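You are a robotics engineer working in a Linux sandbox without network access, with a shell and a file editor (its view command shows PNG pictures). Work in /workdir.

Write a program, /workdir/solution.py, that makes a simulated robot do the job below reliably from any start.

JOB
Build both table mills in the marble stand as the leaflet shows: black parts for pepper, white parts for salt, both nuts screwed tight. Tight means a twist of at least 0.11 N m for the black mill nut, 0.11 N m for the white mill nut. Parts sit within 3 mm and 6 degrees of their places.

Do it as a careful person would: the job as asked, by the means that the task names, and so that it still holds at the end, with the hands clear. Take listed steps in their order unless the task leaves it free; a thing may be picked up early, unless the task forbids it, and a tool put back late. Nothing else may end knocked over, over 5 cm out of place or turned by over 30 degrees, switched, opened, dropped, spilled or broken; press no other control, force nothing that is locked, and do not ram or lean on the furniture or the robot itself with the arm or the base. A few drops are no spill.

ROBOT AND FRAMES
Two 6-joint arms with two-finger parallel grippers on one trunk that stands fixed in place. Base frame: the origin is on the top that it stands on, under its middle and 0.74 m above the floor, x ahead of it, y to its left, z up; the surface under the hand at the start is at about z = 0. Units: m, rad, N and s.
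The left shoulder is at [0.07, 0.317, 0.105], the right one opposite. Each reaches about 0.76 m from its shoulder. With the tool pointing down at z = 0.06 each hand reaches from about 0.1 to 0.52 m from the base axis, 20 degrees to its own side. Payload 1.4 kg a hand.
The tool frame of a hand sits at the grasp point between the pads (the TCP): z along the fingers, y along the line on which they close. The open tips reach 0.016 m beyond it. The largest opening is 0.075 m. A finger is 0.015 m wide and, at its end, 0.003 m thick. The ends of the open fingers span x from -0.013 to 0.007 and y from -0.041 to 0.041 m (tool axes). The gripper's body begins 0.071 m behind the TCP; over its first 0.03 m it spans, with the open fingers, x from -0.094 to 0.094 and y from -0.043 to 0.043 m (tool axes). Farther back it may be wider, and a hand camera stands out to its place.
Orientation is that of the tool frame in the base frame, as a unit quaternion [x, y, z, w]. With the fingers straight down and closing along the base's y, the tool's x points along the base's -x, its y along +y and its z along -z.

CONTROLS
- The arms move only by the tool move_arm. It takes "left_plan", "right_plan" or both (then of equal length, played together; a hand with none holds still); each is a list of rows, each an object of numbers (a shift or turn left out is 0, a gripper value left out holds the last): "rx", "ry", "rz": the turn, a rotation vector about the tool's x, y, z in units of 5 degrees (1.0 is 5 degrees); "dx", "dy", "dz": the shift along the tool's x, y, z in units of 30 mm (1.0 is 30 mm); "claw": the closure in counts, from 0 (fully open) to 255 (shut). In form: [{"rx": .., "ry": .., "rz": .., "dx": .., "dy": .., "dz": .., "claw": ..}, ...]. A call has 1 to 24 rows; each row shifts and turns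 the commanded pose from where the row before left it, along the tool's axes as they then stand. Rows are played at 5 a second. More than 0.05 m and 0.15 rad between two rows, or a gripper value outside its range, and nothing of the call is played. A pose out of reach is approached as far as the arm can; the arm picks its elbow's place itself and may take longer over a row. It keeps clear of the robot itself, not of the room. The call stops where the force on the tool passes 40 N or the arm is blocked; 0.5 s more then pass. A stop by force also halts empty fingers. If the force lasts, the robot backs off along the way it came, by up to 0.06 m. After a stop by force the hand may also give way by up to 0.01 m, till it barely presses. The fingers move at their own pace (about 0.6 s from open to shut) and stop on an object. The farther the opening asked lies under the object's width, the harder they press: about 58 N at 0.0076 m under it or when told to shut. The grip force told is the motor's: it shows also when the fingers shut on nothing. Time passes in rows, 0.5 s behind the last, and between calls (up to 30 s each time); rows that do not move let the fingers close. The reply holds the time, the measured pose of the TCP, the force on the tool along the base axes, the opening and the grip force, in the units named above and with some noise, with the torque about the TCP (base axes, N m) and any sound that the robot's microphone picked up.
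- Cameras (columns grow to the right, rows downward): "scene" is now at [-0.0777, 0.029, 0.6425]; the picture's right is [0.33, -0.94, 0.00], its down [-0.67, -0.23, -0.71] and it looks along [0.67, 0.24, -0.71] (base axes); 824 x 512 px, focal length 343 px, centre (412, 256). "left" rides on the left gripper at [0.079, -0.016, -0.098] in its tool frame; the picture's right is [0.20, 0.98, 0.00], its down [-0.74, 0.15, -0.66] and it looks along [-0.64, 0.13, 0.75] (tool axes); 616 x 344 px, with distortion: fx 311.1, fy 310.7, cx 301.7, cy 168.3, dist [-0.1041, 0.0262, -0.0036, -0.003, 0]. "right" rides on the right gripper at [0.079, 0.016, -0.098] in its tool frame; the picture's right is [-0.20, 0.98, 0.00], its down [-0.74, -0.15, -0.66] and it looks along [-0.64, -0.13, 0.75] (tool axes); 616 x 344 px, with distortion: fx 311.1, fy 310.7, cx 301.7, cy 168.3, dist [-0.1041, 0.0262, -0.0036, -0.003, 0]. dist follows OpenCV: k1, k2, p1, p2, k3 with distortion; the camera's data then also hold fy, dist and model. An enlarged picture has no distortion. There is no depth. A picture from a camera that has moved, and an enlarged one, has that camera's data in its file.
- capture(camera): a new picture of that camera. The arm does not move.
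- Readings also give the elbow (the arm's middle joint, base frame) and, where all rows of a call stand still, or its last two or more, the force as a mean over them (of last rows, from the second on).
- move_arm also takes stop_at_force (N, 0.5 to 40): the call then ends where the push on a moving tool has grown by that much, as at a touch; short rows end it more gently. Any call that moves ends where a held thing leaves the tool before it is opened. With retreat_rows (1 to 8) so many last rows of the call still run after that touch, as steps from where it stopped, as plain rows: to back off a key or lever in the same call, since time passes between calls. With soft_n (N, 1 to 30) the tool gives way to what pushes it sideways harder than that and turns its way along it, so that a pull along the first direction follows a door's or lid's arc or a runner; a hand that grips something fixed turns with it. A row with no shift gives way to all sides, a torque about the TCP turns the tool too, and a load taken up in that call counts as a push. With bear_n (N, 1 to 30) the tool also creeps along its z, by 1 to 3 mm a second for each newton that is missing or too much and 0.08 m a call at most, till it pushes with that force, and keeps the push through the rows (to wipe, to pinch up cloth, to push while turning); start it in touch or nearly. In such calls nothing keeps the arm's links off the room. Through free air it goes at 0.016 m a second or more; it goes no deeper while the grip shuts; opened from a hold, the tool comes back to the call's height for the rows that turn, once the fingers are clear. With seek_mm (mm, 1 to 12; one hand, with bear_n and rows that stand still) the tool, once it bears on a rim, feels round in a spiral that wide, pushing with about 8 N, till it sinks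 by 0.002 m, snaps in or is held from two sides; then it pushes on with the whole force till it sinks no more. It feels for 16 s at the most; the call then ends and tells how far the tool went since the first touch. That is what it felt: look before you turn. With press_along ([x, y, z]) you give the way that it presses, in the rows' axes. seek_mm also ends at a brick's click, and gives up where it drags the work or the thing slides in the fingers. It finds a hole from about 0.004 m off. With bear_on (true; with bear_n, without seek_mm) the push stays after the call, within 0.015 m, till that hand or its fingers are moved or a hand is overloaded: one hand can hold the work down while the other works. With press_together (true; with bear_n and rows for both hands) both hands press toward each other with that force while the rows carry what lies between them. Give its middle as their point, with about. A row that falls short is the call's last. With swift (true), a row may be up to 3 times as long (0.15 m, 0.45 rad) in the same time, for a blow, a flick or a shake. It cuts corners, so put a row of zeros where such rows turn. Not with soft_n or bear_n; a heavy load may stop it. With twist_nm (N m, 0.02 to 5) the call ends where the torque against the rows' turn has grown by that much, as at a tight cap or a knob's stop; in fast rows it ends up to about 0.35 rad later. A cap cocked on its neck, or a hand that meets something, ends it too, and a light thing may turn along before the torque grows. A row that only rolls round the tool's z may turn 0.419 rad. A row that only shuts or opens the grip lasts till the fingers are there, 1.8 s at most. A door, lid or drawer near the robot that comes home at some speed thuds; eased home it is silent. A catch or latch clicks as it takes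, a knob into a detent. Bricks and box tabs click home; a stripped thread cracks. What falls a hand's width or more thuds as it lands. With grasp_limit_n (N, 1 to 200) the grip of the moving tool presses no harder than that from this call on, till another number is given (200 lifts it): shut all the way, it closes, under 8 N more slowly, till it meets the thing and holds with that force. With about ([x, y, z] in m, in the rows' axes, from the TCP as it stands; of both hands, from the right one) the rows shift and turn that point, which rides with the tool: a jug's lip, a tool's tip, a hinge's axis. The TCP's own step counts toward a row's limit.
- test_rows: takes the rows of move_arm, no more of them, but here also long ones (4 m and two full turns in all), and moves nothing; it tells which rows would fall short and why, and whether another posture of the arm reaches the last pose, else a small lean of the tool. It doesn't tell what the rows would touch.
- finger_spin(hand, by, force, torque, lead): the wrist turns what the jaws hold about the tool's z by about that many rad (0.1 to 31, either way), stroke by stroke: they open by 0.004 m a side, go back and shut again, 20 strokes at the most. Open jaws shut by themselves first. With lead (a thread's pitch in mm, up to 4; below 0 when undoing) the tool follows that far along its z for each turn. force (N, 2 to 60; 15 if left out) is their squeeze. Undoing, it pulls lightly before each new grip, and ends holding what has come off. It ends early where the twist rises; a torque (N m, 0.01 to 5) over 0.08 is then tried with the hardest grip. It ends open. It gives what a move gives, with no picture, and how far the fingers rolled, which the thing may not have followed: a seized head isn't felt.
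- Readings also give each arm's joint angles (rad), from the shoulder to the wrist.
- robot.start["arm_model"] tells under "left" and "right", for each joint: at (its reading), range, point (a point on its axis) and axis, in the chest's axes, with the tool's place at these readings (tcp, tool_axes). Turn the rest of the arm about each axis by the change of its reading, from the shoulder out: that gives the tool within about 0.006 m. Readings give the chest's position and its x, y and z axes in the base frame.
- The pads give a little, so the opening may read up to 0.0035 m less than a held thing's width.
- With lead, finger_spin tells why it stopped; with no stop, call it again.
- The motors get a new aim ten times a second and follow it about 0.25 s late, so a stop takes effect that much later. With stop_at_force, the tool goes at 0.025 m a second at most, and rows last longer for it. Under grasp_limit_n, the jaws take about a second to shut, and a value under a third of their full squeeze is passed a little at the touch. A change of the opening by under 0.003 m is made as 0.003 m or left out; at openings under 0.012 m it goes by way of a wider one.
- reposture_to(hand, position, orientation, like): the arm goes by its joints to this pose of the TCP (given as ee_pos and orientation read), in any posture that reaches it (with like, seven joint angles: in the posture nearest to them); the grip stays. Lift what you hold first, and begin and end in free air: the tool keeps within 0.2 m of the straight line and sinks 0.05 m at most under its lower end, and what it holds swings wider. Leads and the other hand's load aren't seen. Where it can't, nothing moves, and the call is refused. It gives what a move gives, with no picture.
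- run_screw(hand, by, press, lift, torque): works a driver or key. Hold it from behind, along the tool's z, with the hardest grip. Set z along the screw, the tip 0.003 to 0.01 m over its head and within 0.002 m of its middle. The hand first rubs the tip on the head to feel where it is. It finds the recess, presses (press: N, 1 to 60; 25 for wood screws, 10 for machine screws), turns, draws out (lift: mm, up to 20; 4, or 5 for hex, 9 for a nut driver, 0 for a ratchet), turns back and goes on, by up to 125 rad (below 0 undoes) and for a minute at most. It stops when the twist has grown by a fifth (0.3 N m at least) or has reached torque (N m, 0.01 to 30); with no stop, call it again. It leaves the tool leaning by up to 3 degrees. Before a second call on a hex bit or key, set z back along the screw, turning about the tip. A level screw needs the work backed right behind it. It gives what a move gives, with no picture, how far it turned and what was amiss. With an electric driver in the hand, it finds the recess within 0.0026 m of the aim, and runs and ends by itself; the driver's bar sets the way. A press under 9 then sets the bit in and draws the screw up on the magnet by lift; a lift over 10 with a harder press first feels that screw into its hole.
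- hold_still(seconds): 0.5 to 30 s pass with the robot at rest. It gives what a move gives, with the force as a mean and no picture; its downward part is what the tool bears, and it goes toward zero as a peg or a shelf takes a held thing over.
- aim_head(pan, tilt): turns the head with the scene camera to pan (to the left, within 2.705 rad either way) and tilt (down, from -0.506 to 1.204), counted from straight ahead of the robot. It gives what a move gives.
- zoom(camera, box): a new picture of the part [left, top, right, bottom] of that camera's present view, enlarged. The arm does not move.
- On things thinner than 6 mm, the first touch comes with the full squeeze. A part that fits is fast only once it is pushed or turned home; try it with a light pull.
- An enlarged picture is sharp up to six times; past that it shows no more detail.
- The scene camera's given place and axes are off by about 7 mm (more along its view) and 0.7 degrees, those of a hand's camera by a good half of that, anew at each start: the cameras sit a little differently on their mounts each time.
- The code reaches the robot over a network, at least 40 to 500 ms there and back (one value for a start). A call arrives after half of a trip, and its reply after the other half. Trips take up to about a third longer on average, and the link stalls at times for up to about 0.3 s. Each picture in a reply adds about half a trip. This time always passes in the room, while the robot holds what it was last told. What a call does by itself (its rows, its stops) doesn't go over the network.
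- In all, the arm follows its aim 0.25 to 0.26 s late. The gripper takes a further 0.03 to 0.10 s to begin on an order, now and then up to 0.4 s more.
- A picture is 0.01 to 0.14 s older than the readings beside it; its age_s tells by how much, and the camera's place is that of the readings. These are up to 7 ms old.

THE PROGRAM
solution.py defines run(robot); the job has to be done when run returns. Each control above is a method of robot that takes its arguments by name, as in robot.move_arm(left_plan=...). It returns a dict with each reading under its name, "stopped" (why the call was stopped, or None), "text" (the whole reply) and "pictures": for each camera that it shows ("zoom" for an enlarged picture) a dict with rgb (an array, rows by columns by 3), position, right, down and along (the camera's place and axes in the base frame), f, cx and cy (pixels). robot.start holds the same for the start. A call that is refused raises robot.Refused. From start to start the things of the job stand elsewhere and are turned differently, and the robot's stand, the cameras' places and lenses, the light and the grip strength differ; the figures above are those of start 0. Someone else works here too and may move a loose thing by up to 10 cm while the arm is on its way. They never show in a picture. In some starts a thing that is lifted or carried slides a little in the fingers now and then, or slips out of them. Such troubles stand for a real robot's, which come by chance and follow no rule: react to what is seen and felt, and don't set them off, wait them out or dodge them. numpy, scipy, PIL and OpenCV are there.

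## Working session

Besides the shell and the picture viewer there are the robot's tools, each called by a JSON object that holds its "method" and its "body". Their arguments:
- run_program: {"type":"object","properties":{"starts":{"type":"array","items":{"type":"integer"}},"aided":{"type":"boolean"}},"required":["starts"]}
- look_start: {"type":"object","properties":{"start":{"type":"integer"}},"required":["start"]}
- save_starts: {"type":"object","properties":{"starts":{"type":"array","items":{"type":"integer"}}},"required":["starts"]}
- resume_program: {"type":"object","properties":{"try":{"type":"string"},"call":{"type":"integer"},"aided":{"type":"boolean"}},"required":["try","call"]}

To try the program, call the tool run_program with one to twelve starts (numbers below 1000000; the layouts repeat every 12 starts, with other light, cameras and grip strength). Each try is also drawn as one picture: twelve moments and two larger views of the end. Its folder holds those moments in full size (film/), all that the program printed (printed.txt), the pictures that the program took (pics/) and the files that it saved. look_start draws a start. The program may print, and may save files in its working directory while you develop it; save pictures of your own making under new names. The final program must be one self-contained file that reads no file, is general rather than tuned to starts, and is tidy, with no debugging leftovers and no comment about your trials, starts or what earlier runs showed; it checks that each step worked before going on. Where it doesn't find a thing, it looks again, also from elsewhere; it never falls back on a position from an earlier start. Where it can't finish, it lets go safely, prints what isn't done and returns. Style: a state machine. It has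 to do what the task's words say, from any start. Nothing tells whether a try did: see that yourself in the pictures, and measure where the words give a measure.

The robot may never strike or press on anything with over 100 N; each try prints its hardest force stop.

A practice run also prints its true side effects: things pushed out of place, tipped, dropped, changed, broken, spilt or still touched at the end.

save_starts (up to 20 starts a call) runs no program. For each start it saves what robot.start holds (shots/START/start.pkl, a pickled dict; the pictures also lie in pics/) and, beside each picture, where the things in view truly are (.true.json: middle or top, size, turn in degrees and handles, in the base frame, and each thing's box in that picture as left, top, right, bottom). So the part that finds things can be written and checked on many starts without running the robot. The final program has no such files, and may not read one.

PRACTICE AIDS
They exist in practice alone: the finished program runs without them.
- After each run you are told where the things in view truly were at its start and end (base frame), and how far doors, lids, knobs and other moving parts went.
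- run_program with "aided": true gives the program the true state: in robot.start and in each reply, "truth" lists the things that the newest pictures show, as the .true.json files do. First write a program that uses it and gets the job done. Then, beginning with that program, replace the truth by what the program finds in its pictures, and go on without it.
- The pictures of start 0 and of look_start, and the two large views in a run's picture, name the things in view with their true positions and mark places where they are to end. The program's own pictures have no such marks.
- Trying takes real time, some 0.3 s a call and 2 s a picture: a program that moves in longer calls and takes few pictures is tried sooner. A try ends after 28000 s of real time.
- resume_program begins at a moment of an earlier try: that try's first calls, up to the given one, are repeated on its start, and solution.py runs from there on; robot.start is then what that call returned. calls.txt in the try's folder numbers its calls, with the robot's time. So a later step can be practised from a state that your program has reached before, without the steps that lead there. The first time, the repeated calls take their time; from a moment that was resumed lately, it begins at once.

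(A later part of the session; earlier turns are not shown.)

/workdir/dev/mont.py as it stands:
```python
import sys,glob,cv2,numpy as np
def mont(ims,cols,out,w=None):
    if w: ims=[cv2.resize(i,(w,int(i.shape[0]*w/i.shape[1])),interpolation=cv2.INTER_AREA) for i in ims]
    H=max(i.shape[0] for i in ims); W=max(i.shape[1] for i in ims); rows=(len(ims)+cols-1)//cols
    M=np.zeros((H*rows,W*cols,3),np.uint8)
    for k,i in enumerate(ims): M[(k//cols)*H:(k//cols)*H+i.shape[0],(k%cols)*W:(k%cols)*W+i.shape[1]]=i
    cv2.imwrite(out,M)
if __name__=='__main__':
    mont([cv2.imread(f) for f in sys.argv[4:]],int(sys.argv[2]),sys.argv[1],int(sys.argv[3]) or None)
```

{"method": "run_program", "body": {"starts": [117,118,119,120,121,122,123,124,125]}}

```text
start 117: the program ran to its end; ended at 2597 s after 3197 calls; force stops 0; side effects: none; picture: runs/049_start117/film.png
truly, at the start (base frame, m): marble mill stand middle [0.33, 0.273, 0.013], turned -87.0 degrees; peppercorn jar middle [0.365, 0.026, 0.074], turned -91.0 degrees; mill spring middle [0.532, 0.458, 0.008], turned 140.0 degrees; steel mill crown middle [0.494, -0.123, 0.025], turned -122.0 degrees; rock salt jar middle [0.219, 0.049, 0.074], turned -175.0 degrees; mill spring middle [0.391, 0.133, 0.008], turned 48.0 degrees; white grinding cone middle [0.223, 0.119, 0.01], turned 154.0 degrees; steel mill crown middle [0.11, -0.091, 0.025], turned 122.0 degrees; black mill nut middle [0.287, 0.121, 0.009], turned 44.0 degrees; white mill nut middle [0.116, 0.209, 0.009], turned -85.0 degrees; funnel bridge middle [0.35, -0.265, 0.018], turned 0.0 degrees; red crossbar middle [0.35, -0.35, 0.021], turned 0.0 degrees; bar rest middle [0.35, -0.305, 0.007], turned 0.0 degrees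; black thumb nut middle [0.415, -0.48, 0.009], turned -180.0 degrees; leaflet middle [0.577, 0.147, 0.133], turned -89.0 degrees; mill parts board middle [0.195, 0.285, 0.01], turned -90.0 degrees
truly, at the end (base frame, m): marble mill stand middle [0.33, 0.273, 0.013], turned -87.0 degrees; peppercorn jar middle [0.337, 0.328, 0.086], turned -44.0 degrees; mill spring middle [0.336, 0.327, 0.116], turned 116.0 degrees; black grinding ring middle [0.254, 0.583, 0.016], turned 178.0 degrees; black grinding cone middle [0.237, 0.445, 0.01], turned -155.0 degrees; steel mill crown middle [0.494, -0.123, 0.025], turned -122.0 degrees; rock salt jar middle [0.341, 0.217, 0.086], turned -139.0 degrees; mill spring middle [0.341, 0.218, 0.116], turned -24.0 degrees; white grinding ring middle [0.34, 0.218, 0.12], turned -55.0 degrees; white grinding cone middle [0.223, 0.119, 0.01], turned 154.0 degrees; steel mill crown middle [0.11, -0.091, 0.025], turned 122.0 degrees; black mill nut middle [0.287, 0.121, 0.009], turned 44.0 degrees; white mill nut middle [0.116, 0.209, 0.009], turned -85.0 degrees
the jar of the pepper mill is in place
the jar of the salt mill is in place
the spring of the pepper mill is in place
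the spring of the salt mill is in place
deliver: the left arm stopped in row 5 (left hand): the held thing left the tool
deliver: the left arm stopped in row 8 (left hand): the held thing left the tool
pick: the left arm stopped in row 4 (left hand): the held thing left the tool
pick: the black ring is not where it was seen
the ring of the salt mill is in place
search: a black ring is nowhere to be seen
check: the ring is not seen on the pepper mill
pick: the black ring is not where it was seen
search: a black ring is nowhere to be seen
check: the ring is not seen on the pepper mill
search: a black ring is nowhere to be seen
check: the ring is not seen on the pepper mill
search: a black ring is nowhere to be seen
not done: the ring of the pepper mill was not seen in its place
not done: the pepper mill lacks its cone, crown, nut
not done: the salt mill lacks its cone, crown, nut

start 118: the program ran to its end; ended at 1256 s after 956 calls; force stops 0; side effects: none; picture: runs/049_start118/film.png
truly, at the start (base frame, m): marble mill stand middle [0.38, 0.301, 0.013], turned -89.0 degrees; peppercorn jar middle [0.246, 0.042, 0.074], turned -123.0 degrees; mill spring middle [0.461, 0.28, 0.008], turned 32.0 degrees; black grinding ring middle [0.478, 0.346, 0.012], turned -82.0 degrees; black grinding cone middle [0.223, 0.517, 0.01], turned 115.0 degrees; steel mill crown middle [0.484, -0.071, 0.025], turned 144.0 degrees; rock salt jar middle [0.38, 0.129, 0.074], turned 36.0 degrees; white grinding ring middle [0.506, 0.484, 0.012], turned -66.0 degrees; white grinding cone middle [0.355, 0.521, 0.01], turned -179.0 degrees; steel mill crown middle [0.373, 0.031, 0.025], turned 41.0 degrees; black mill nut middle [0.46, 0.017, 0.009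], turned -135.0 degrees; white mill nut middle [0.284, 0.132, 0.009], turned -8.0 degrees; red crossbar middle [0.4, -0.3, 0.021], turned 0.0 degrees; bar rest middle [0.4, -0.255, 0.007], turned 0.0 degrees; funnel bridge middle [0.4, -0.215, 0.018], turned 0.0 degrees; black thumb nut middle [0.465, -0.43, 0.009], turned -180.0 degrees
truly, at the end (base frame, m): marble mill stand middle [0.38, 0.301, 0.013], turned -89.0 degrees; peppercorn jar middle [0.389, 0.357, 0.086], turned -64.0 degrees; mill spring middle [0.39, 0.248, 0.116], turned 19.0 degrees; black grinding ring middle [0.388, 0.356, 0.12], turned -129.0 degrees; steel mill crown middle [0.39, 0.248, 0.127], turned 90.0 degrees; rock salt jar middle [0.391, 0.247, 0.086], turned -33.0 degrees; white grinding ring middle [0.39, 0.247, 0.12], turned -166.0 degrees; white grinding cone middle [0.39, 0.248, 0.134], turned 56.0 degrees; steel mill crown middle [0.389, 0.356, 0.127], turned 110.0 degrees; black mill nut middle [0.389, 0.357, 0.16], turned -50.0 degrees; white mill nut middle [0.391, 0.247, 0.16], turned -47.0 degrees
the jar of the pepper mill is in place
the jar of the salt mill is in place
the spring of the pepper mill is in place
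the spring of the salt mill is in place
the ring of the pepper mill is in place
the ring of the salt mill is in place
the cone of the pepper mill is in place
the cone of the salt mill is in place
the crown of the pepper mill is in place
the crown of the salt mill is in place
the nut of the pepper mill is in place
the nut of the pepper mill is tight
the nut of the salt mill is in place
the nut of the salt mill is tight
both mills are built

start 119: the program ran to its end; ended at 1412 s after 1118 calls; force stops 0; side effects: none; picture: runs/049_start119/film.png
truly, at the start (base frame, m): marble mill stand middle [0.384, 0.333, 0.013], turned -99.0 degrees; peppercorn jar middle [0.432, 0.147, 0.074], turned -21.0 degrees; mill spring middle [0.512, 0.507, 0.008], turned 72.0 degrees; black grinding ring middle [0.318, 0.162, 0.012], turned 78.0 degrees; black grinding cone middle [0.215, 0.566, 0.01], turned -12.0 degrees; steel mill crown middle [0.508, -0.095, 0.025], turned 36.0 degrees; rock salt jar middle [0.363, 0.064, 0.074], turned -89.0 degrees; mill spring middle [0.374, 0.512, 0.008], turned -35.0 degrees; white grinding ring middle [0.149, 0.389, 0.012], turned -16.0 degrees; white grinding cone middle [0.432, 0.513, 0.01], turned 147.0 degrees; steel mill crown middle [0.19, 0.129, 0.025], turned 83.0 degrees; black mill nut middle [0.126, 0.201, 0.009], turned -10.0 degrees; white mill nut middle [0.429, 0.033, 0.009], turned -45.0 degrees; red crossbar middle [0.4, -0.3, 0.021], turned 0.0 degrees; bar rest middle [0.4, -0.255, 0.007], turned 0.0 degrees; funnel bridge middle [0.4, -0.215, 0.018], turned 0.0 degrees
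truly, at the end (base frame, m): marble mill stand middle [0.385, 0.333, 0.013], turned -100.0 degrees; peppercorn jar middle [0.403, 0.387, 0.086], turned -166.0 degrees; mill spring middle [0.403, 0.387, 0.116], turned -113.0 degrees; black grinding cone middle [0.403, 0.387, 0.134], turned 118.0 degrees; steel mill crown middle [0.384, 0.278, 0.127], turned 165.0 degrees; rock salt jar middle [0.384, 0.279, 0.086], turned 49.0 degrees; mill spring middle [0.383, 0.279, 0.116], turned 23.0 degrees; white grinding ring middle [0.384, 0.278, 0.12], turned -61.0 degrees; white grinding cone middle [0.383, 0.279, 0.134], turned -146.0 degrees; steel mill crown middle [0.403, 0.386, 0.127], turned -79.0 degrees; black mill nut middle [0.403, 0.387, 0.16], turned -179.0 degrees; white mill nut middle [0.384, 0.279, 0.16], turned 107.0 degrees
the jar of the pepper mill is in place
the jar of the salt mill is in place
the spring of the pepper mill is in place
the spring of the salt mill is in place
the ring of the pepper mill is in place
the ring of the salt mill is in place
the cone of the pepper mill is in place
the cone of the salt mill is in place
the crown of the pepper mill is in place
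the crown of the salt mill is in place
the nut of the pepper mill is in place
the nut of the pepper mill is tight
the nut of the salt mill is in place
the nut of the salt mill is tight
both mills are built

start 120: the program ran to its end; ended at 1198 s after 953 calls; force stops 0; side effects: none; picture: runs/049_start120/film.png
truly, at the start (base frame, m): marble mill stand middle [0.369, 0.289, 0.013], turned -86.0 degrees; peppercorn jar middle [0.52, -0.117, 0.074], turned 154.0 degrees; mill spring middle [0.138, 0.457, 0.008], turned 65.0 degrees; black grinding ring middle [0.351, 0.465, 0.012], turned -31.0 degrees; black grinding cone middle [0.281, 0.469, 0.01], turned 119.0 degrees; steel mill crown middle [0.451, 0.103, 0.025], turned 59.0 degrees; rock salt jar middle [0.335, 0.073, 0.074], turned -123.0 degrees; mill spring middle [0.487, 0.372, 0.008], turned -167.0 degrees; white grinding ring middle [0.574, 0.466, 0.012], turned 4.0 degrees; white grinding cone middle [0.421, 0.439, 0.01], turned -165.0 degrees; steel mill crown middle [0.47, 0.013, 0.025], turned 148.0 degrees; black mill nut middle [0.473, 0.509, 0.009], turned -36.0 degrees; white mill nut middle [0.479, 0.214, 0.009], turned -27.0 degrees; red crossbar middle [0.4, -0.3, 0.021], turned 0.0 degrees; bar rest middle [0.4, -0.255, 0.007], turned 0.0 degrees; funnel bridge middle [0.4, -0.215, 0.018], turned 0.0 degrees
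truly, at the end (base frame, m): marble mill stand middle [0.369, 0.289, 0.013], turned -86.0 degrees; peppercorn jar middle [0.375, 0.346, 0.086], turned -51.0 degrees; mill spring middle [0.382, 0.236, 0.116], turned 126.0 degrees; black grinding ring middle [0.376, 0.346, 0.12], turned -19.0 degrees; steel mill crown middle [0.382, 0.235, 0.127], turned -123.0 degrees; rock salt jar middle [0.382, 0.236, 0.086], turned 73.0 degrees; white grinding ring middle [0.382, 0.236, 0.12], turned -165.0 degrees; steel mill crown middle [0.375, 0.345, 0.127], turned -109.0 degrees; black mill nut middle [0.375, 0.346, 0.16], turned 10.0 degrees; white mill nut middle [0.382, 0.236, 0.16], turned 91.0 degrees
the jar of the pepper mill is in place
the jar of the salt mill is in place
the spring of the pepper mill is in place
the spring of the salt mill is in place
the ring of the pepper mill is in place
the ring of the salt mill is in place
the cone of the pepper mill is in place
the cone of the salt mill is in place
the crown of the pepper mill is in place
the crown of the salt mill is in place
the nut of the pepper mill is in place
the nut of the pepper mill is tight
the nut of the salt mill is in place
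the nut of the salt mill is tight
both mills are built

start 121: the program ran to its end; ended at 1265 s after 983 calls; force stops 0; side effects: none; picture: runs/049_start121/film.png
truly, at the start (base frame, m): marble mill stand middle [0.312, 0.384, 0.013], turned -88.0 degrees; peppercorn jar middle [0.242, 0.067, 0.074], turned -109.0 degrees; mill spring middle [0.375, 0.201, 0.008], turned 155.0 degrees; black grinding ring middle [0.216, 0.576, 0.012], turned -27.0 degrees; black grinding cone middle [0.235, 0.187, 0.01], turned -142.0 degrees; steel mill crown middle [0.332, 0.037, 0.025], turned -16.0 degrees; rock salt jar middle [0.148, 0.178, 0.074], turned 73.0 degrees; mill spring middle [0.14, 0.485, 0.008], turned 35.0 degrees; white grinding ring middle [0.413, 0.468, 0.012], turned 43.0 degrees; white grinding cone middle [0.294, 0.238, 0.01], turned 167.0 degrees; steel mill crown middle [0.333, 0.143, 0.025], turned 11.0 degrees; black mill nut middle [0.325, 0.584, 0.009], turned -145.0 degrees; white mill nut middle [0.447, 0.168, 0.009], turned 34.0 degrees; red crossbar middle [0.35, -0.25, 0.021], turned 0.0 degrees; black thumb nut middle [0.415, -0.38, 0.009], turned -180.0 degrees; bar rest middle [0.35, -0.205, 0.007], turned 0.0 degrees
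truly, at the end (base frame, m): marble mill stand middle [0.313, 0.384, 0.013], turned -88.0 degrees; peppercorn jar middle [0.319, 0.441, 0.086], turned -159.0 degrees; mill spring middle [0.323, 0.331, 0.116], turned -55.0 degrees; steel mill crown middle [0.323, 0.331, 0.127], turned -85.0 degrees; rock salt jar middle [0.324, 0.331, 0.086], turned -25.0 degrees; white grinding ring middle [0.324, 0.33, 0.12], turned -173.0 degrees; steel mill crown middle [0.318, 0.441, 0.127], turned -25.0 degrees; black mill nut middle [0.319, 0.441, 0.16], turned 133.0 degrees; white mill nut middle [0.324, 0.331, 0.16], turned -41.0 degrees
the jar of the pepper mill is in place
the jar of the salt mill is in place
the spring of the pepper mill is in place
the spring of the salt mill is in place
pick: the black ring was lost from sight
the ring of the pepper mill is in place
the ring of the salt mill is in place
the cone of the pepper mill is in place
pick: the left arm stopped in row 4 (left hand): the held thing left the tool
the cone of the salt mill is in place
pick: the left arm stopped in row 4 (left hand): the held thing left the tool
the crown of the pepper mill is in place
the crown of the salt mill is in place
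the nut of the pepper mill is in place
the nut of the pepper mill is tight
the nut of the salt mill is in place
the nut of the salt mill is tight
both mills are built

start 122: the program ran to its end; ended at 1718 s after 1700 calls; force stops 0; side effects: none; picture: runs/049_start122/film.png
truly, at the start (base frame, m): marble mill stand middle [0.304, 0.42, 0.013], turned -92.0 degrees; peppercorn jar middle [0.406, 0.322, 0.074], turned -6.0 degrees; mill spring middle [0.357, 0.159, 0.008], turned -17.0 degrees; black grinding ring middle [0.275, 0.624, 0.012], turned -71.0 degrees; black grinding cone middle [0.127, 0.495, 0.01], turned -115.0 degrees; steel mill crown middle [0.31, 0.053, 0.025], turned -144.0 degrees; rock salt jar middle [0.137, -0.029, 0.074], turned 165.0 degrees; mill spring middle [0.56, 0.514, 0.008], turned 93.0 degrees; white grinding ring middle [0.35, 0.582, 0.012], turned -179.0 degrees; white grinding cone middle [0.393, 0.078, 0.01], turned -159.0 degrees; steel mill crown middle [0.338, 0.236, 0.025], turned 138.0 degrees; white mill nut middle [0.414, 0.225, 0.009], turned 76.0 degrees; red crossbar middle [0.35, -0.25, 0.021], turned 0.0 degrees; black thumb nut middle [0.415, -0.38, 0.009], turned -180.0 degrees; bar rest middle [0.35, -0.205, 0.007], turned 0.0 degrees; funnel bridge middle [0.35, -0.165, 0.018], turned 0.0 degrees
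truly, at the end (base frame, m): marble mill stand middle [0.305, 0.42, 0.013], turned -92.0 degrees; peppercorn jar middle [0.315, 0.476, 0.086], turned -34.0 degrees; black grinding ring middle [0.316, 0.476, 0.12], turned -80.0 degrees; black grinding cone middle [0.315, 0.477, 0.134], turned 157.0 degrees; steel mill crown middle [0.315, 0.476, 0.127], turned -106.0 degrees; rock salt jar middle [0.311, 0.366, 0.086], turned -131.0 degrees; mill spring middle [0.311, 0.366, 0.116], turned 82.0 degrees; white grinding ring middle [0.311, 0.366, 0.12], turned 129.0 degrees; steel mill crown middle [0.311, 0.366, 0.127], turned 133.0 degrees; black mill nut middle [0.315, 0.476, 0.16], turned 150.0 degrees; white mill nut middle [0.311, 0.366, 0.16], turned 89.0 degrees
the jar of the pepper mill is in place
the jar of the salt mill is in place
the spring of the pepper mill is in place
pick: the steel spring is not where it was seen
choose: neither hand can get at the steel spring
pick: the steel spring is not where it was seen
pick: the steel spring is not where it was seen
pick: the steel spring is not where it was seen
pick: the steel spring is not where it was seen
choose: neither hand can get at the steel spring
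fit_in: the spring keeps catching on the salt mill
the spring of the salt mill is in place
the ring of the pepper mill is in place
the ring of the salt mill is in place
the cone of the pepper mill is in place
the cone of the salt mill is in place
the crown of the pepper mill is in place
the crown of the salt mill is in place
the nut of the pepper mill is in place
the nut of the pepper mill is tight
the nut of the salt mill is in place
the nut of the salt mill is tight
both mills are built

start 123: the program ran to its end; ended at 1314 s after 906 calls; force stops 0; side effects: none; picture: runs/049_start123/film.png
truly, at the start (base frame, m): marble mill stand middle [0.368, 0.299, 0.013], turned -89.0 degrees; peppercorn jar middle [0.404, 0.023, 0.074], turned 116.0 degrees; mill spring middle [0.451, 0.374, 0.008], turned -151.0 degrees; black grinding ring middle [0.417, 0.106, 0.012], turned -120.0 degrees; black grinding cone middle [0.407, 0.441, 0.01], turned -131.0 degrees; steel mill crown middle [0.558, -0.094, 0.025], turned -149.0 degrees; rock salt jar middle [0.208, 0.096, 0.074], turned -10.0 degrees; mill spring middle [0.292, 0.373, 0.008], turned 109.0 degrees; white grinding ring middle [0.142, 0.427, 0.012], turned -114.0 degrees; steel mill crown middle [0.315, 0.092, 0.025], turned 99.0 degrees; black mill nut middle [0.345, 0.577, 0.009], turned -175.0 degrees; white mill nut middle [0.397, -0.076, 0.009], turned 50.0 degrees; red crossbar middle [0.4, -0.3, 0.021], turned 0.0 degrees; bar rest middle [0.4, -0.255, 0.007], turned 0.0 degrees; funnel bridge middle [0.4, -0.215, 0.018], turned 0.0 degrees; black thumb nut middle [0.465, -0.43, 0.009], turned -180.0 degrees
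truly, at the end (base frame, m): marble mill stand middle [0.368, 0.299, 0.013], turned -89.0 degrees; peppercorn jar middle [0.377, 0.355, 0.086], turned 58.0 degrees; mill spring middle [0.378, 0.245, 0.116], turned -124.0 degrees; black grinding ring middle [0.377, 0.354, 0.12], turned 178.0 degrees; black grinding cone middle [0.377, 0.355, 0.134], turned -151.0 degrees; steel mill crown middle [0.378, 0.244, 0.127], turned -122.0 degrees; rock salt jar middle [0.378, 0.245, 0.086], turned 3.0 degrees; steel mill crown middle [0.377, 0.355, 0.127], turned 49.0 degrees; black mill nut middle [0.377, 0.355, 0.16], turned 57.0 degrees; white mill nut middle [0.378, 0.245, 0.16], turned 92.0 degrees
the jar of the pepper mill is in place
the jar of the salt mill is in place
the spring of the pepper mill is in place
the spring of the salt mill is in place
the ring of the pepper mill is in place
the ring of the salt mill is in place
the cone of the pepper mill is in place
the cone of the salt mill is in place
the crown of the pepper mill is in place
the crown of the salt mill is in place
the nut of the pepper mill is in place
the nut of the pepper mill is tight
the nut of the salt mill is in place
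the nut of the salt mill is tight
both mills are built

start 124: the program ran to its end; ended at 1845 s after 1242 calls; force stops 0; side effects: none; picture: runs/049_start124/film.png
truly, at the start (base frame, m): marble mill stand middle [0.338, 0.267, 0.013], turned -91.0 degrees; peppercorn jar middle [0.152, 0.009, 0.074], turned -17.0 degrees; mill spring middle [0.327, 0.04, 0.008], turned 61.0 degrees; black grinding ring middle [0.466, 0.256, 0.012], turned 56.0 degrees; black grinding cone middle [0.435, 0.351, 0.01], turned -29.0 degrees; steel mill crown middle [0.226, -0.203, 0.025], turned -3.0 degrees; rock salt jar middle [0.461, -0.208, 0.074], turned -94.0 degrees; mill spring middle [0.411, 0.414, 0.008], turned -139.0 degrees; white grinding ring middle [0.157, 0.236, 0.012], turned 41.0 degrees; steel mill crown middle [0.402, 0.102, 0.025], turned 177.0 degrees; black mill nut middle [0.31, 0.421, 0.009], turned -99.0 degrees; white mill nut middle [0.492, 0.396, 0.009], turned -48.0 degrees; funnel bridge middle [0.4, -0.315, 0.018], turned 0.0 degrees; bar rest middle [0.4, -0.355, 0.007], turned 0.0 degrees; red crossbar middle [0.4, -0.4, 0.021], turned 0.0 degrees; mill parts board middle [0.245, 0.235, 0.01], turned -90.0 degrees
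truly, at the end (base frame, m): marble mill stand middle [0.338, 0.267, 0.013], turned -91.0 degrees; peppercorn jar middle [0.349, 0.323, 0.086], turned -77.0 degrees; black grinding ring middle [0.349, 0.323, 0.12], turned -3.0 degrees; black grinding cone middle [0.349, 0.323, 0.134], turned 15.0 degrees; steel mill crown middle [0.349, 0.323, 0.127], turned 67.0 degrees; rock salt jar middle [0.347, 0.213, 0.086], turned -25.0 degrees; mill spring middle [0.346, 0.213, 0.116], turned 89.0 degrees; steel mill crown middle [0.346, 0.213, 0.127], turned 169.0 degrees; black mill nut middle [0.349, 0.323, 0.16], turned -152.0 degrees; white mill nut middle [0.347, 0.213, 0.16], turned -46.0 degrees
deliver: the left arm stopped in row 8 (left hand): the held thing left the tool
the jar of the pepper mill is in place
the jar of the salt mill is in place
the spring of the pepper mill is in place
the spring of the salt mill is in place
the ring of the pepper mill is in place
the ring of the salt mill is in place
the cone of the pepper mill is in place
the cone of the salt mill is in place
deliver: the left arm fell short of its goal
fit_in: the crown is not seen at the pepper mill
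the crown of the pepper mill is in place
the crown of the salt mill is in place
the nut of the pepper mill is in place
the nut of the pepper mill is tight
the nut of the salt mill is in place
the nut of the salt mill is tight
both mills are built

start 125: the program ran to its end; ended at 1442 s after 1004 calls; force stops 1, the hardest at 40 N; side effects: none; picture: runs/049_start125/film.png
truly, at the start (base frame, m): marble mill stand middle [0.29, 0.274, 0.013], turned -93.0 degrees; peppercorn jar middle [0.39, 0.026, 0.074], turned 3.0 degrees; mill spring middle [0.302, 0.082, 0.008], turned 33.0 degrees; black grinding ring middle [0.346, 0.527, 0.012], turned -144.0 degrees; black grinding cone middle [0.567, 0.394, 0.01], turned 140.0 degrees; steel mill crown middle [0.15, -0.104, 0.025], turned -178.0 degrees; rock salt jar middle [0.06, 0.128, 0.074], turned -156.0 degrees; mill spring middle [0.251, 0.133, 0.008], turned 84.0 degrees; white grinding ring middle [0.246, 0.496, 0.012], turned 103.0 degrees; steel mill crown middle [0.146, 0.045, 0.025], turned -81.0 degrees; black mill nut middle [0.399, 0.281, 0.009], turned -88.0 degrees; white mill nut middle [0.357, -0.045, 0.009], turned 75.0 degrees; funnel bridge middle [0.35, -0.265, 0.018], turned 0.0 degrees; red crossbar middle [0.35, -0.35, 0.021], turned 0.0 degrees; bar rest middle [0.35, -0.305, 0.007], turned 0.0 degrees; black thumb nut middle [0.415, -0.48, 0.009], turned -180.0 degrees
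truly, at the end (base frame, m): marble mill stand middle [0.291, 0.274, 0.013], turned -93.0 degrees; peppercorn jar middle [0.302, 0.33, 0.086], turned -109.0 degrees; black grinding ring middle [0.301, 0.329, 0.12], turned -7.0 degrees; black grinding cone middle [0.301, 0.329, 0.134], turned -9.0 degrees; steel mill crown middle [0.301, 0.33, 0.127], turned 107.0 degrees; rock salt jar middle [0.297, 0.22, 0.086], turned -168.0 degrees; steel mill crown middle [0.297, 0.22, 0.127], turned -83.0 degrees; black mill nut middle [0.302, 0.33, 0.16], turned 79.0 degrees; white mill nut middle [0.297, 0.22, 0.16], turned 72.0 degrees
the jar of the pepper mill is in place
the jar of the salt mill is in place
pick: the steel spring was lost from sight
the spring of the pepper mill is in place
the spring of the salt mill is in place
the ring of the pepper mill is in place
the ring of the salt mill is in place
the cone of the pepper mill is in place
the cone of the salt mill is in place
the crown of the pepper mill is in place
the crown of the salt mill is in place
the nut of the pepper mill is in place
screw: the left arm stopped in row 24 (left hand): the force on the tool passed its limit at 40 N (the readings are from after the stop)
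the nut of the pepper mill is tight
the nut of the salt mill is in place
the nut of the salt mill is tight
both mills are built
```

```bash
cd /workdir; ls runs/049_start117 | head; cat dev/cl.sh; cat dev/pics.py | head -40; wc -l runs/049_start117/calls.txt; ls runs/049_start117/pics | wc -l
```

```text
calls.txt
film
film.png
pics
printed.txt
solution.py
#!/bin/sh
# cl.sh RUN from to : compact call list
awk -v a=$2 -v b=$3 '$1>=a&&$1<=b{print $1,$2,$4}' /workdir/runs/$1*/calls.txt | awk '{ if($3!=p){ if(p!="") printf "%s-%s%s ", a, l, substr(p,1,1); a=$1; p=$3; t=$2}; l=$1 } END{print a,l,p}'
"""pics.py RUN cols width calls... : raw pictures by call number"""
import sys,glob,cv2,os,json,numpy as np
from mont import mont
def picfiles(run):
    R=sorted(glob.glob(f'/workdir/runs/{run}*'),key=len)[0]
    F=[f for f in sorted(glob.glob(R+'/pics/*.png'),key=lambda f:int(os.path.basename(f).split('_')[0])) if not os.path.basename(f).startswith('000')]
    L=[int(l.split()[0]) for l in open(R+'/calls.txt') if l[0].isdigit() and l.split()[3] in('zoom','capture')]
    return dict(zip(L[::-1],F[::-1]))
if __name__=='__main__':
    P=picfiles(sys.argv[1]); ims=[]
    for a in sys.argv[4:]:
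        lo,hi=(a.split('-')*2)[:2]
        for n in range(int(lo),int(hi)+1):
            if n in P:
                im=(255*(cv2.imread(P[n])/255.)**(1/1.3)).astype(np.uint8); cv2.putText(im,str(n),(4,18),0,.7,(255,255,0),2); ims.append(cv2.resize(im,(824,512)) if im.shape[1]==824 else cv2.copyMakeBorder(cv2.resize(im,(824,460)),0,52,0,0,0))
    mont(ims,int(sys.argv[2]),'/tmp/a.png',int(sys.argv[3]) or None)
3197 runs/049_start117/calls.txt
5442
```

View /workdir/runs/049_start117/film.png

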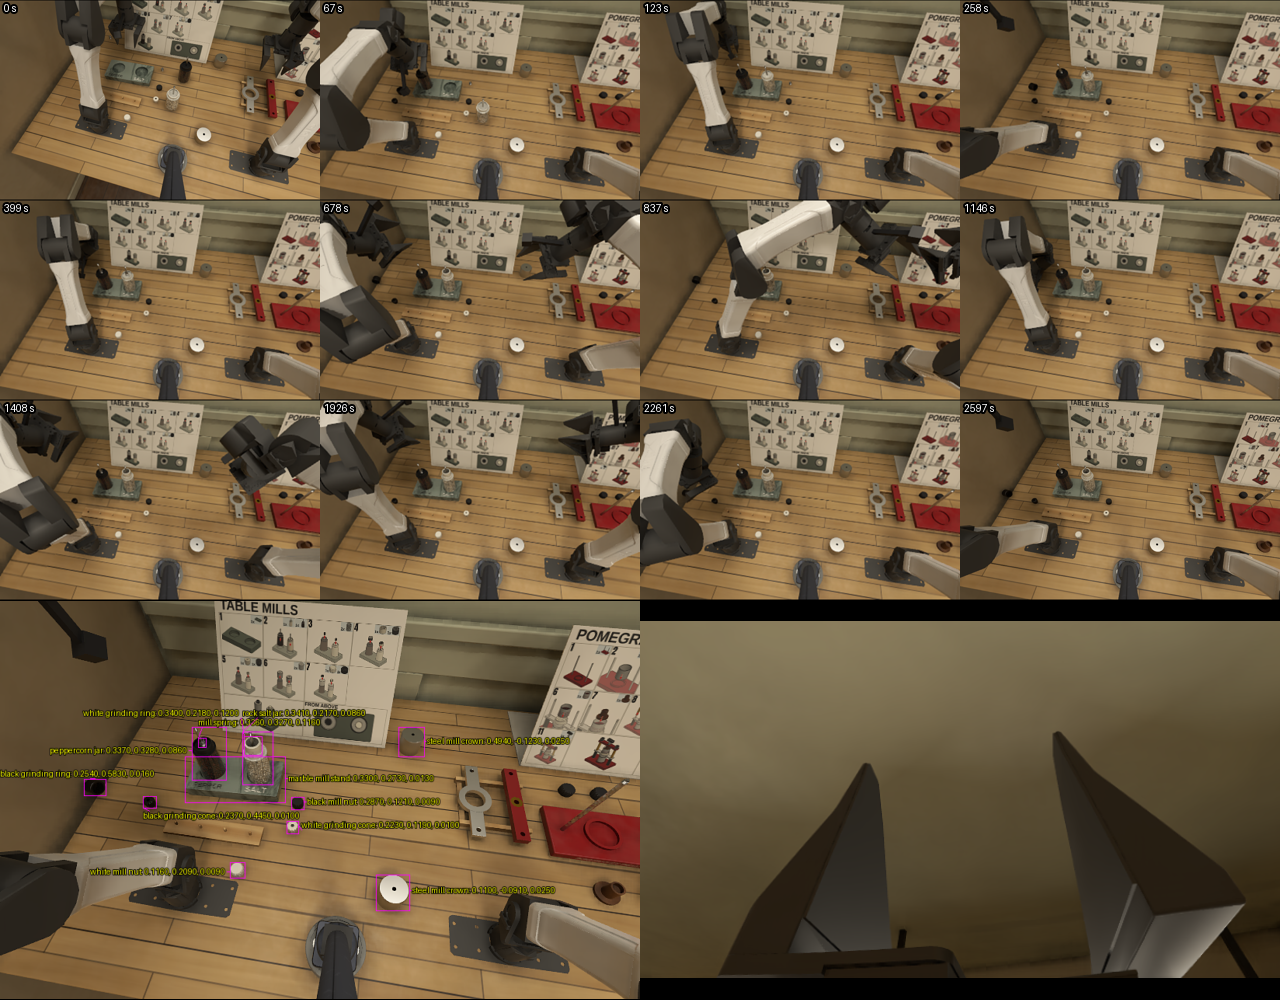

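```bash
cd /workdir/dev; wc -l p*_*.py; cat p9_job.py
```

```text
   130 p1_base.py
   559 p2_vision.py
   350 p3_arm.py
   178 p4_world.py
   413 p5_survey.py
   159 p6_plan.py
   110 p7_scout.py
   391 p8_pick.py
   448 p9_fit.py
   197 p9_job.py
  2935 total


# ---------------------------------------------------------------------------------- the job

class Job:
    """The state machine: each state is a method that does its work and returns the next state."""

    MOST_TROUBLES = 24      # on one step

    def __init__(self, robot):
        self.crew = Crew(robot)
        self.world = self.crew.world
        self.scout, self.picker, self.fitter = Scout(self.crew), Picker(self.crew), Fitter(self.crew)
        self.mill = self.grasp = self.gauge = None      # what is being worked on, and how
        self.troubles = 0

    def run(self):
        state = self.wake
        while state and self.troubles <= self.MOST_TROUBLES:
            self.picker.whim = 0.3 * max(self.troubles - 2, 0)
            try:
                state = state()
            except (Trouble, *UNRECKONABLE) as trouble:
                if not isinstance(trouble, Trouble): print(__import__("traceback").format_exc())  #DBG
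                print(f"{state.__name__}: {trouble}")
                self.troubles += 1
                state = self.recover
        if state:
            self.give_up()

    def wake(self):
        self.crew.wake()
        return self.survey

    def survey(self):
        for arm in self.crew.arms:
            if not arm.load:
                self.crew.park(arm)
        self.scout.survey()
        return self.deliver if any(arm.load for arm in self.crew.arms) else self.choose

    def choose(self):
        """Takes the leaflet's steps in their order, each for both mills."""
        for arm in self.crew.arms:
            self.crew.park(arm)
        if not self.scout.unchanged():
            return self.survey
        mills = sorted(self.world.mills, key=lambda mill: -mill.well[1])
        for self.mill in mills:
            if not self.mill.checked:
                return self.check
            if not self.mill.needs() and not self.mill.tight:
                return self.screw
        if not self.world.wanted():
            return self.inspect
        most = max(len(mill.needs()) for mill in mills)
        for self.mill in (mill for mill in mills if len(mill.needs()) == most):
            things = [thing for thing in self.world.loose if thing.label == self.mill.needs()[0]]
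            if things:
                self.grasp, self.scout.lost_at = self.picker.choose(things, self.mill), things[0].middle
                if self.grasp is None:
                    self.world.loose = [thing for thing in self.world.loose if thing not in things]
                    self.scout.mistaken += things
                    raise Trouble(f"neither hand can get at the {things[0]}")
                return self.pick
        return self.search

    def search(self):
        kind, colour = self.mill.needs()[0]
        while not any(thing.label == (kind, colour) for thing in self.world.loose):
            if not self.scout.search():
                self.scout.mistaken.clear()
                self.mill.add(kind)     # unchecked: it may have fallen into place
                self.troubles += 2
                raise Trouble(f"a {colour} {kind} is nowhere to be seen")
        return self.choose

    def pick(self):
        thing = self.grasp.thing
        self.scout.lost_at = thing.middle
        try:
            if self.grasp.stroke is not None:
                self.troubles += 1
                self.picker.shove(self.grasp)
                return self.survey
            if self.picker.pick(self.grasp):
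                return self.deliver
        except Gone:
            self.world.loose.remove(thing)
            self.scout.mistaken.append(thing)
            raise
        self.troubles += 1
        return self.choose

    def deliver(self):
        """Fits the part in; or, if this hand cannot do so as it holds it, stands it up for the left hand."""
        arm = next(arm for arm in self.crew.arms if arm.load)
        thing = arm.load
        fitting = arm is self.crew.left and thing.tries < 2
        berth = self.fitter.berth(self.mill, thing.kind, arm.grip) if fitting else None
        if berth is None:
            self.troubles += 1
            self.picker.put_down(arm)
            return self.survey
        thing.tries += 1
        self.gauge = self.fitter.approach(self.mill, thing.kind, berth)
        return self.fit_in

    def fit_in(self):
        self.fitter.fit_in(self.gauge)
        return self.check

    def check(self):
        """Looks whether the mill's newest part sits right; after a mishap, two cameras have to see it."""
        mill, kind, witnesses = self.mill, self.mill.parts[-1], 1 if self.gauge else 2
        self.gauge = self.gauge or self.fitter.approach(mill, kind, self.fitter.hover(mill, kind, HOLDS[kind]))
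        try:
            if not self.fitter.seated(self.gauge, witnesses):
                return self.regrip
        except Gone:
            mill.remove()
            raise
        print(f"the {kind} of the {mill} is in place")
        mill.checked, self.gauge, self.troubles = True, None, 0
        self.crew.park(self.crew.right)
        return self.screw if kind == "nut" else self.choose

    def regrip(self):
        """Takes hold of a part that sits wrongly on its mill, to fit it in again."""
        gauge, arm = self.gauge, self.crew.left
        print(f"the {gauge.kind} of the {self.mill} does not sit right")
        self.troubles += 2
        pose = gauge.frame * gauge.place
        grip = tips_at(pose.on_axis(HOLDS[gauge.kind]), arm.pose.R).inverse() * pose
        self.picker.close_in(arm, Thing(gauge.kind, self.mill.colour, pose), pose, grip, [(gauge.base, gauge.frame)])
        self.mill.remove()
        beside = norm(gauge.spot) > 0.004
        self.fitter.lift(gauge, max(0.007, (HOVERS[gauge.kind] - gauge.place.p[2]) * beside))
        return self.fit_in

    def screw(self):
        self.fitter.screw(self.mill)
        print(f"the nut of the {self.mill} is tight")
        self.troubles = 0
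        return self.choose

    def inspect(self):
        """A last look from above, with both hands clear."""
        crooked = []
        for mill in self.world.mills:
            view = self.crew.head.look(mill.well + mill.shape.corners, 0.02)
            fit = Fit(view, mill.shape, Pose(mill.well), 0.005, 0.05, screens=[(STAND, self.world.stand)]).run()
            if fit.score < 0.4 or angle_between(fit.pose.axis, UP) > 0.1:
                crooked.append(f"not done: the {mill} does not seem to stand straight in its well")
        print("\n".join(crooked) or "both mills are built")

    def free_hand(self, arm):
        """Draws a hand out of where it was working; a part that it lost over a mill may have fallen into place."""
        tips = arm.pose.point(TIPS)
        mills = [mill for mill in self.world.mills if mill.well is not None]
        over = next((mill for mill in mills if norm((tips - mill.well)[:2]) < 0.03), None)
        if arm.load and not (arm.holding() and arm.load.label in self.mill.needs()):
            if over is self.mill and arm.load.label in over.needs():
                over.add(arm.load.kind)
            arm.let_go()
        if arm.load and over:
            rise = over.well[2] + HOVERS[arm.load.kind] - (arm.pose * arm.grip).p[2]
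            arm.slide(arm.pose.shifted(UP * max(rise, 0.0)), step=0.006)
        elif not arm.load and (over or tips[2] < 0.1):
            arm.slide(arm.pose.shifted(-arm.pose.axis * 0.05), step=0.008)

    def recover(self):
        self.gauge = None
        for arm in self.crew.arms:
            self.free_hand(arm)
        return self.survey if self.crew.head else self.wake

    def give_up(self):
        """Stands what the hands hold on the table, parks the arms and tells what is not done."""
        for arm in self.crew.arms:
            for step in (self.free_hand, self.picker.put_down, self.crew.park):
                try:
                    if arm.load or step != self.picker.put_down:
                        step(arm)
                except (Trouble, *UNRECKONABLE) as trouble:
                    print(trouble)
        for mill in self.world.mills:
            if not mill.checked:
                print(f"not done: the {mill.parts[-1]} of the {mill} was not seen in its place")
            if mill.needs():
                print(f"not done: the {mill} lacks its {', '.join(kind for kind, _ in mill.needs())}")
            elif not mill.tight:
                print(f"not done: the nut of the {mill} is not tight")


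def run(robot):
    Job(robot).run()
```

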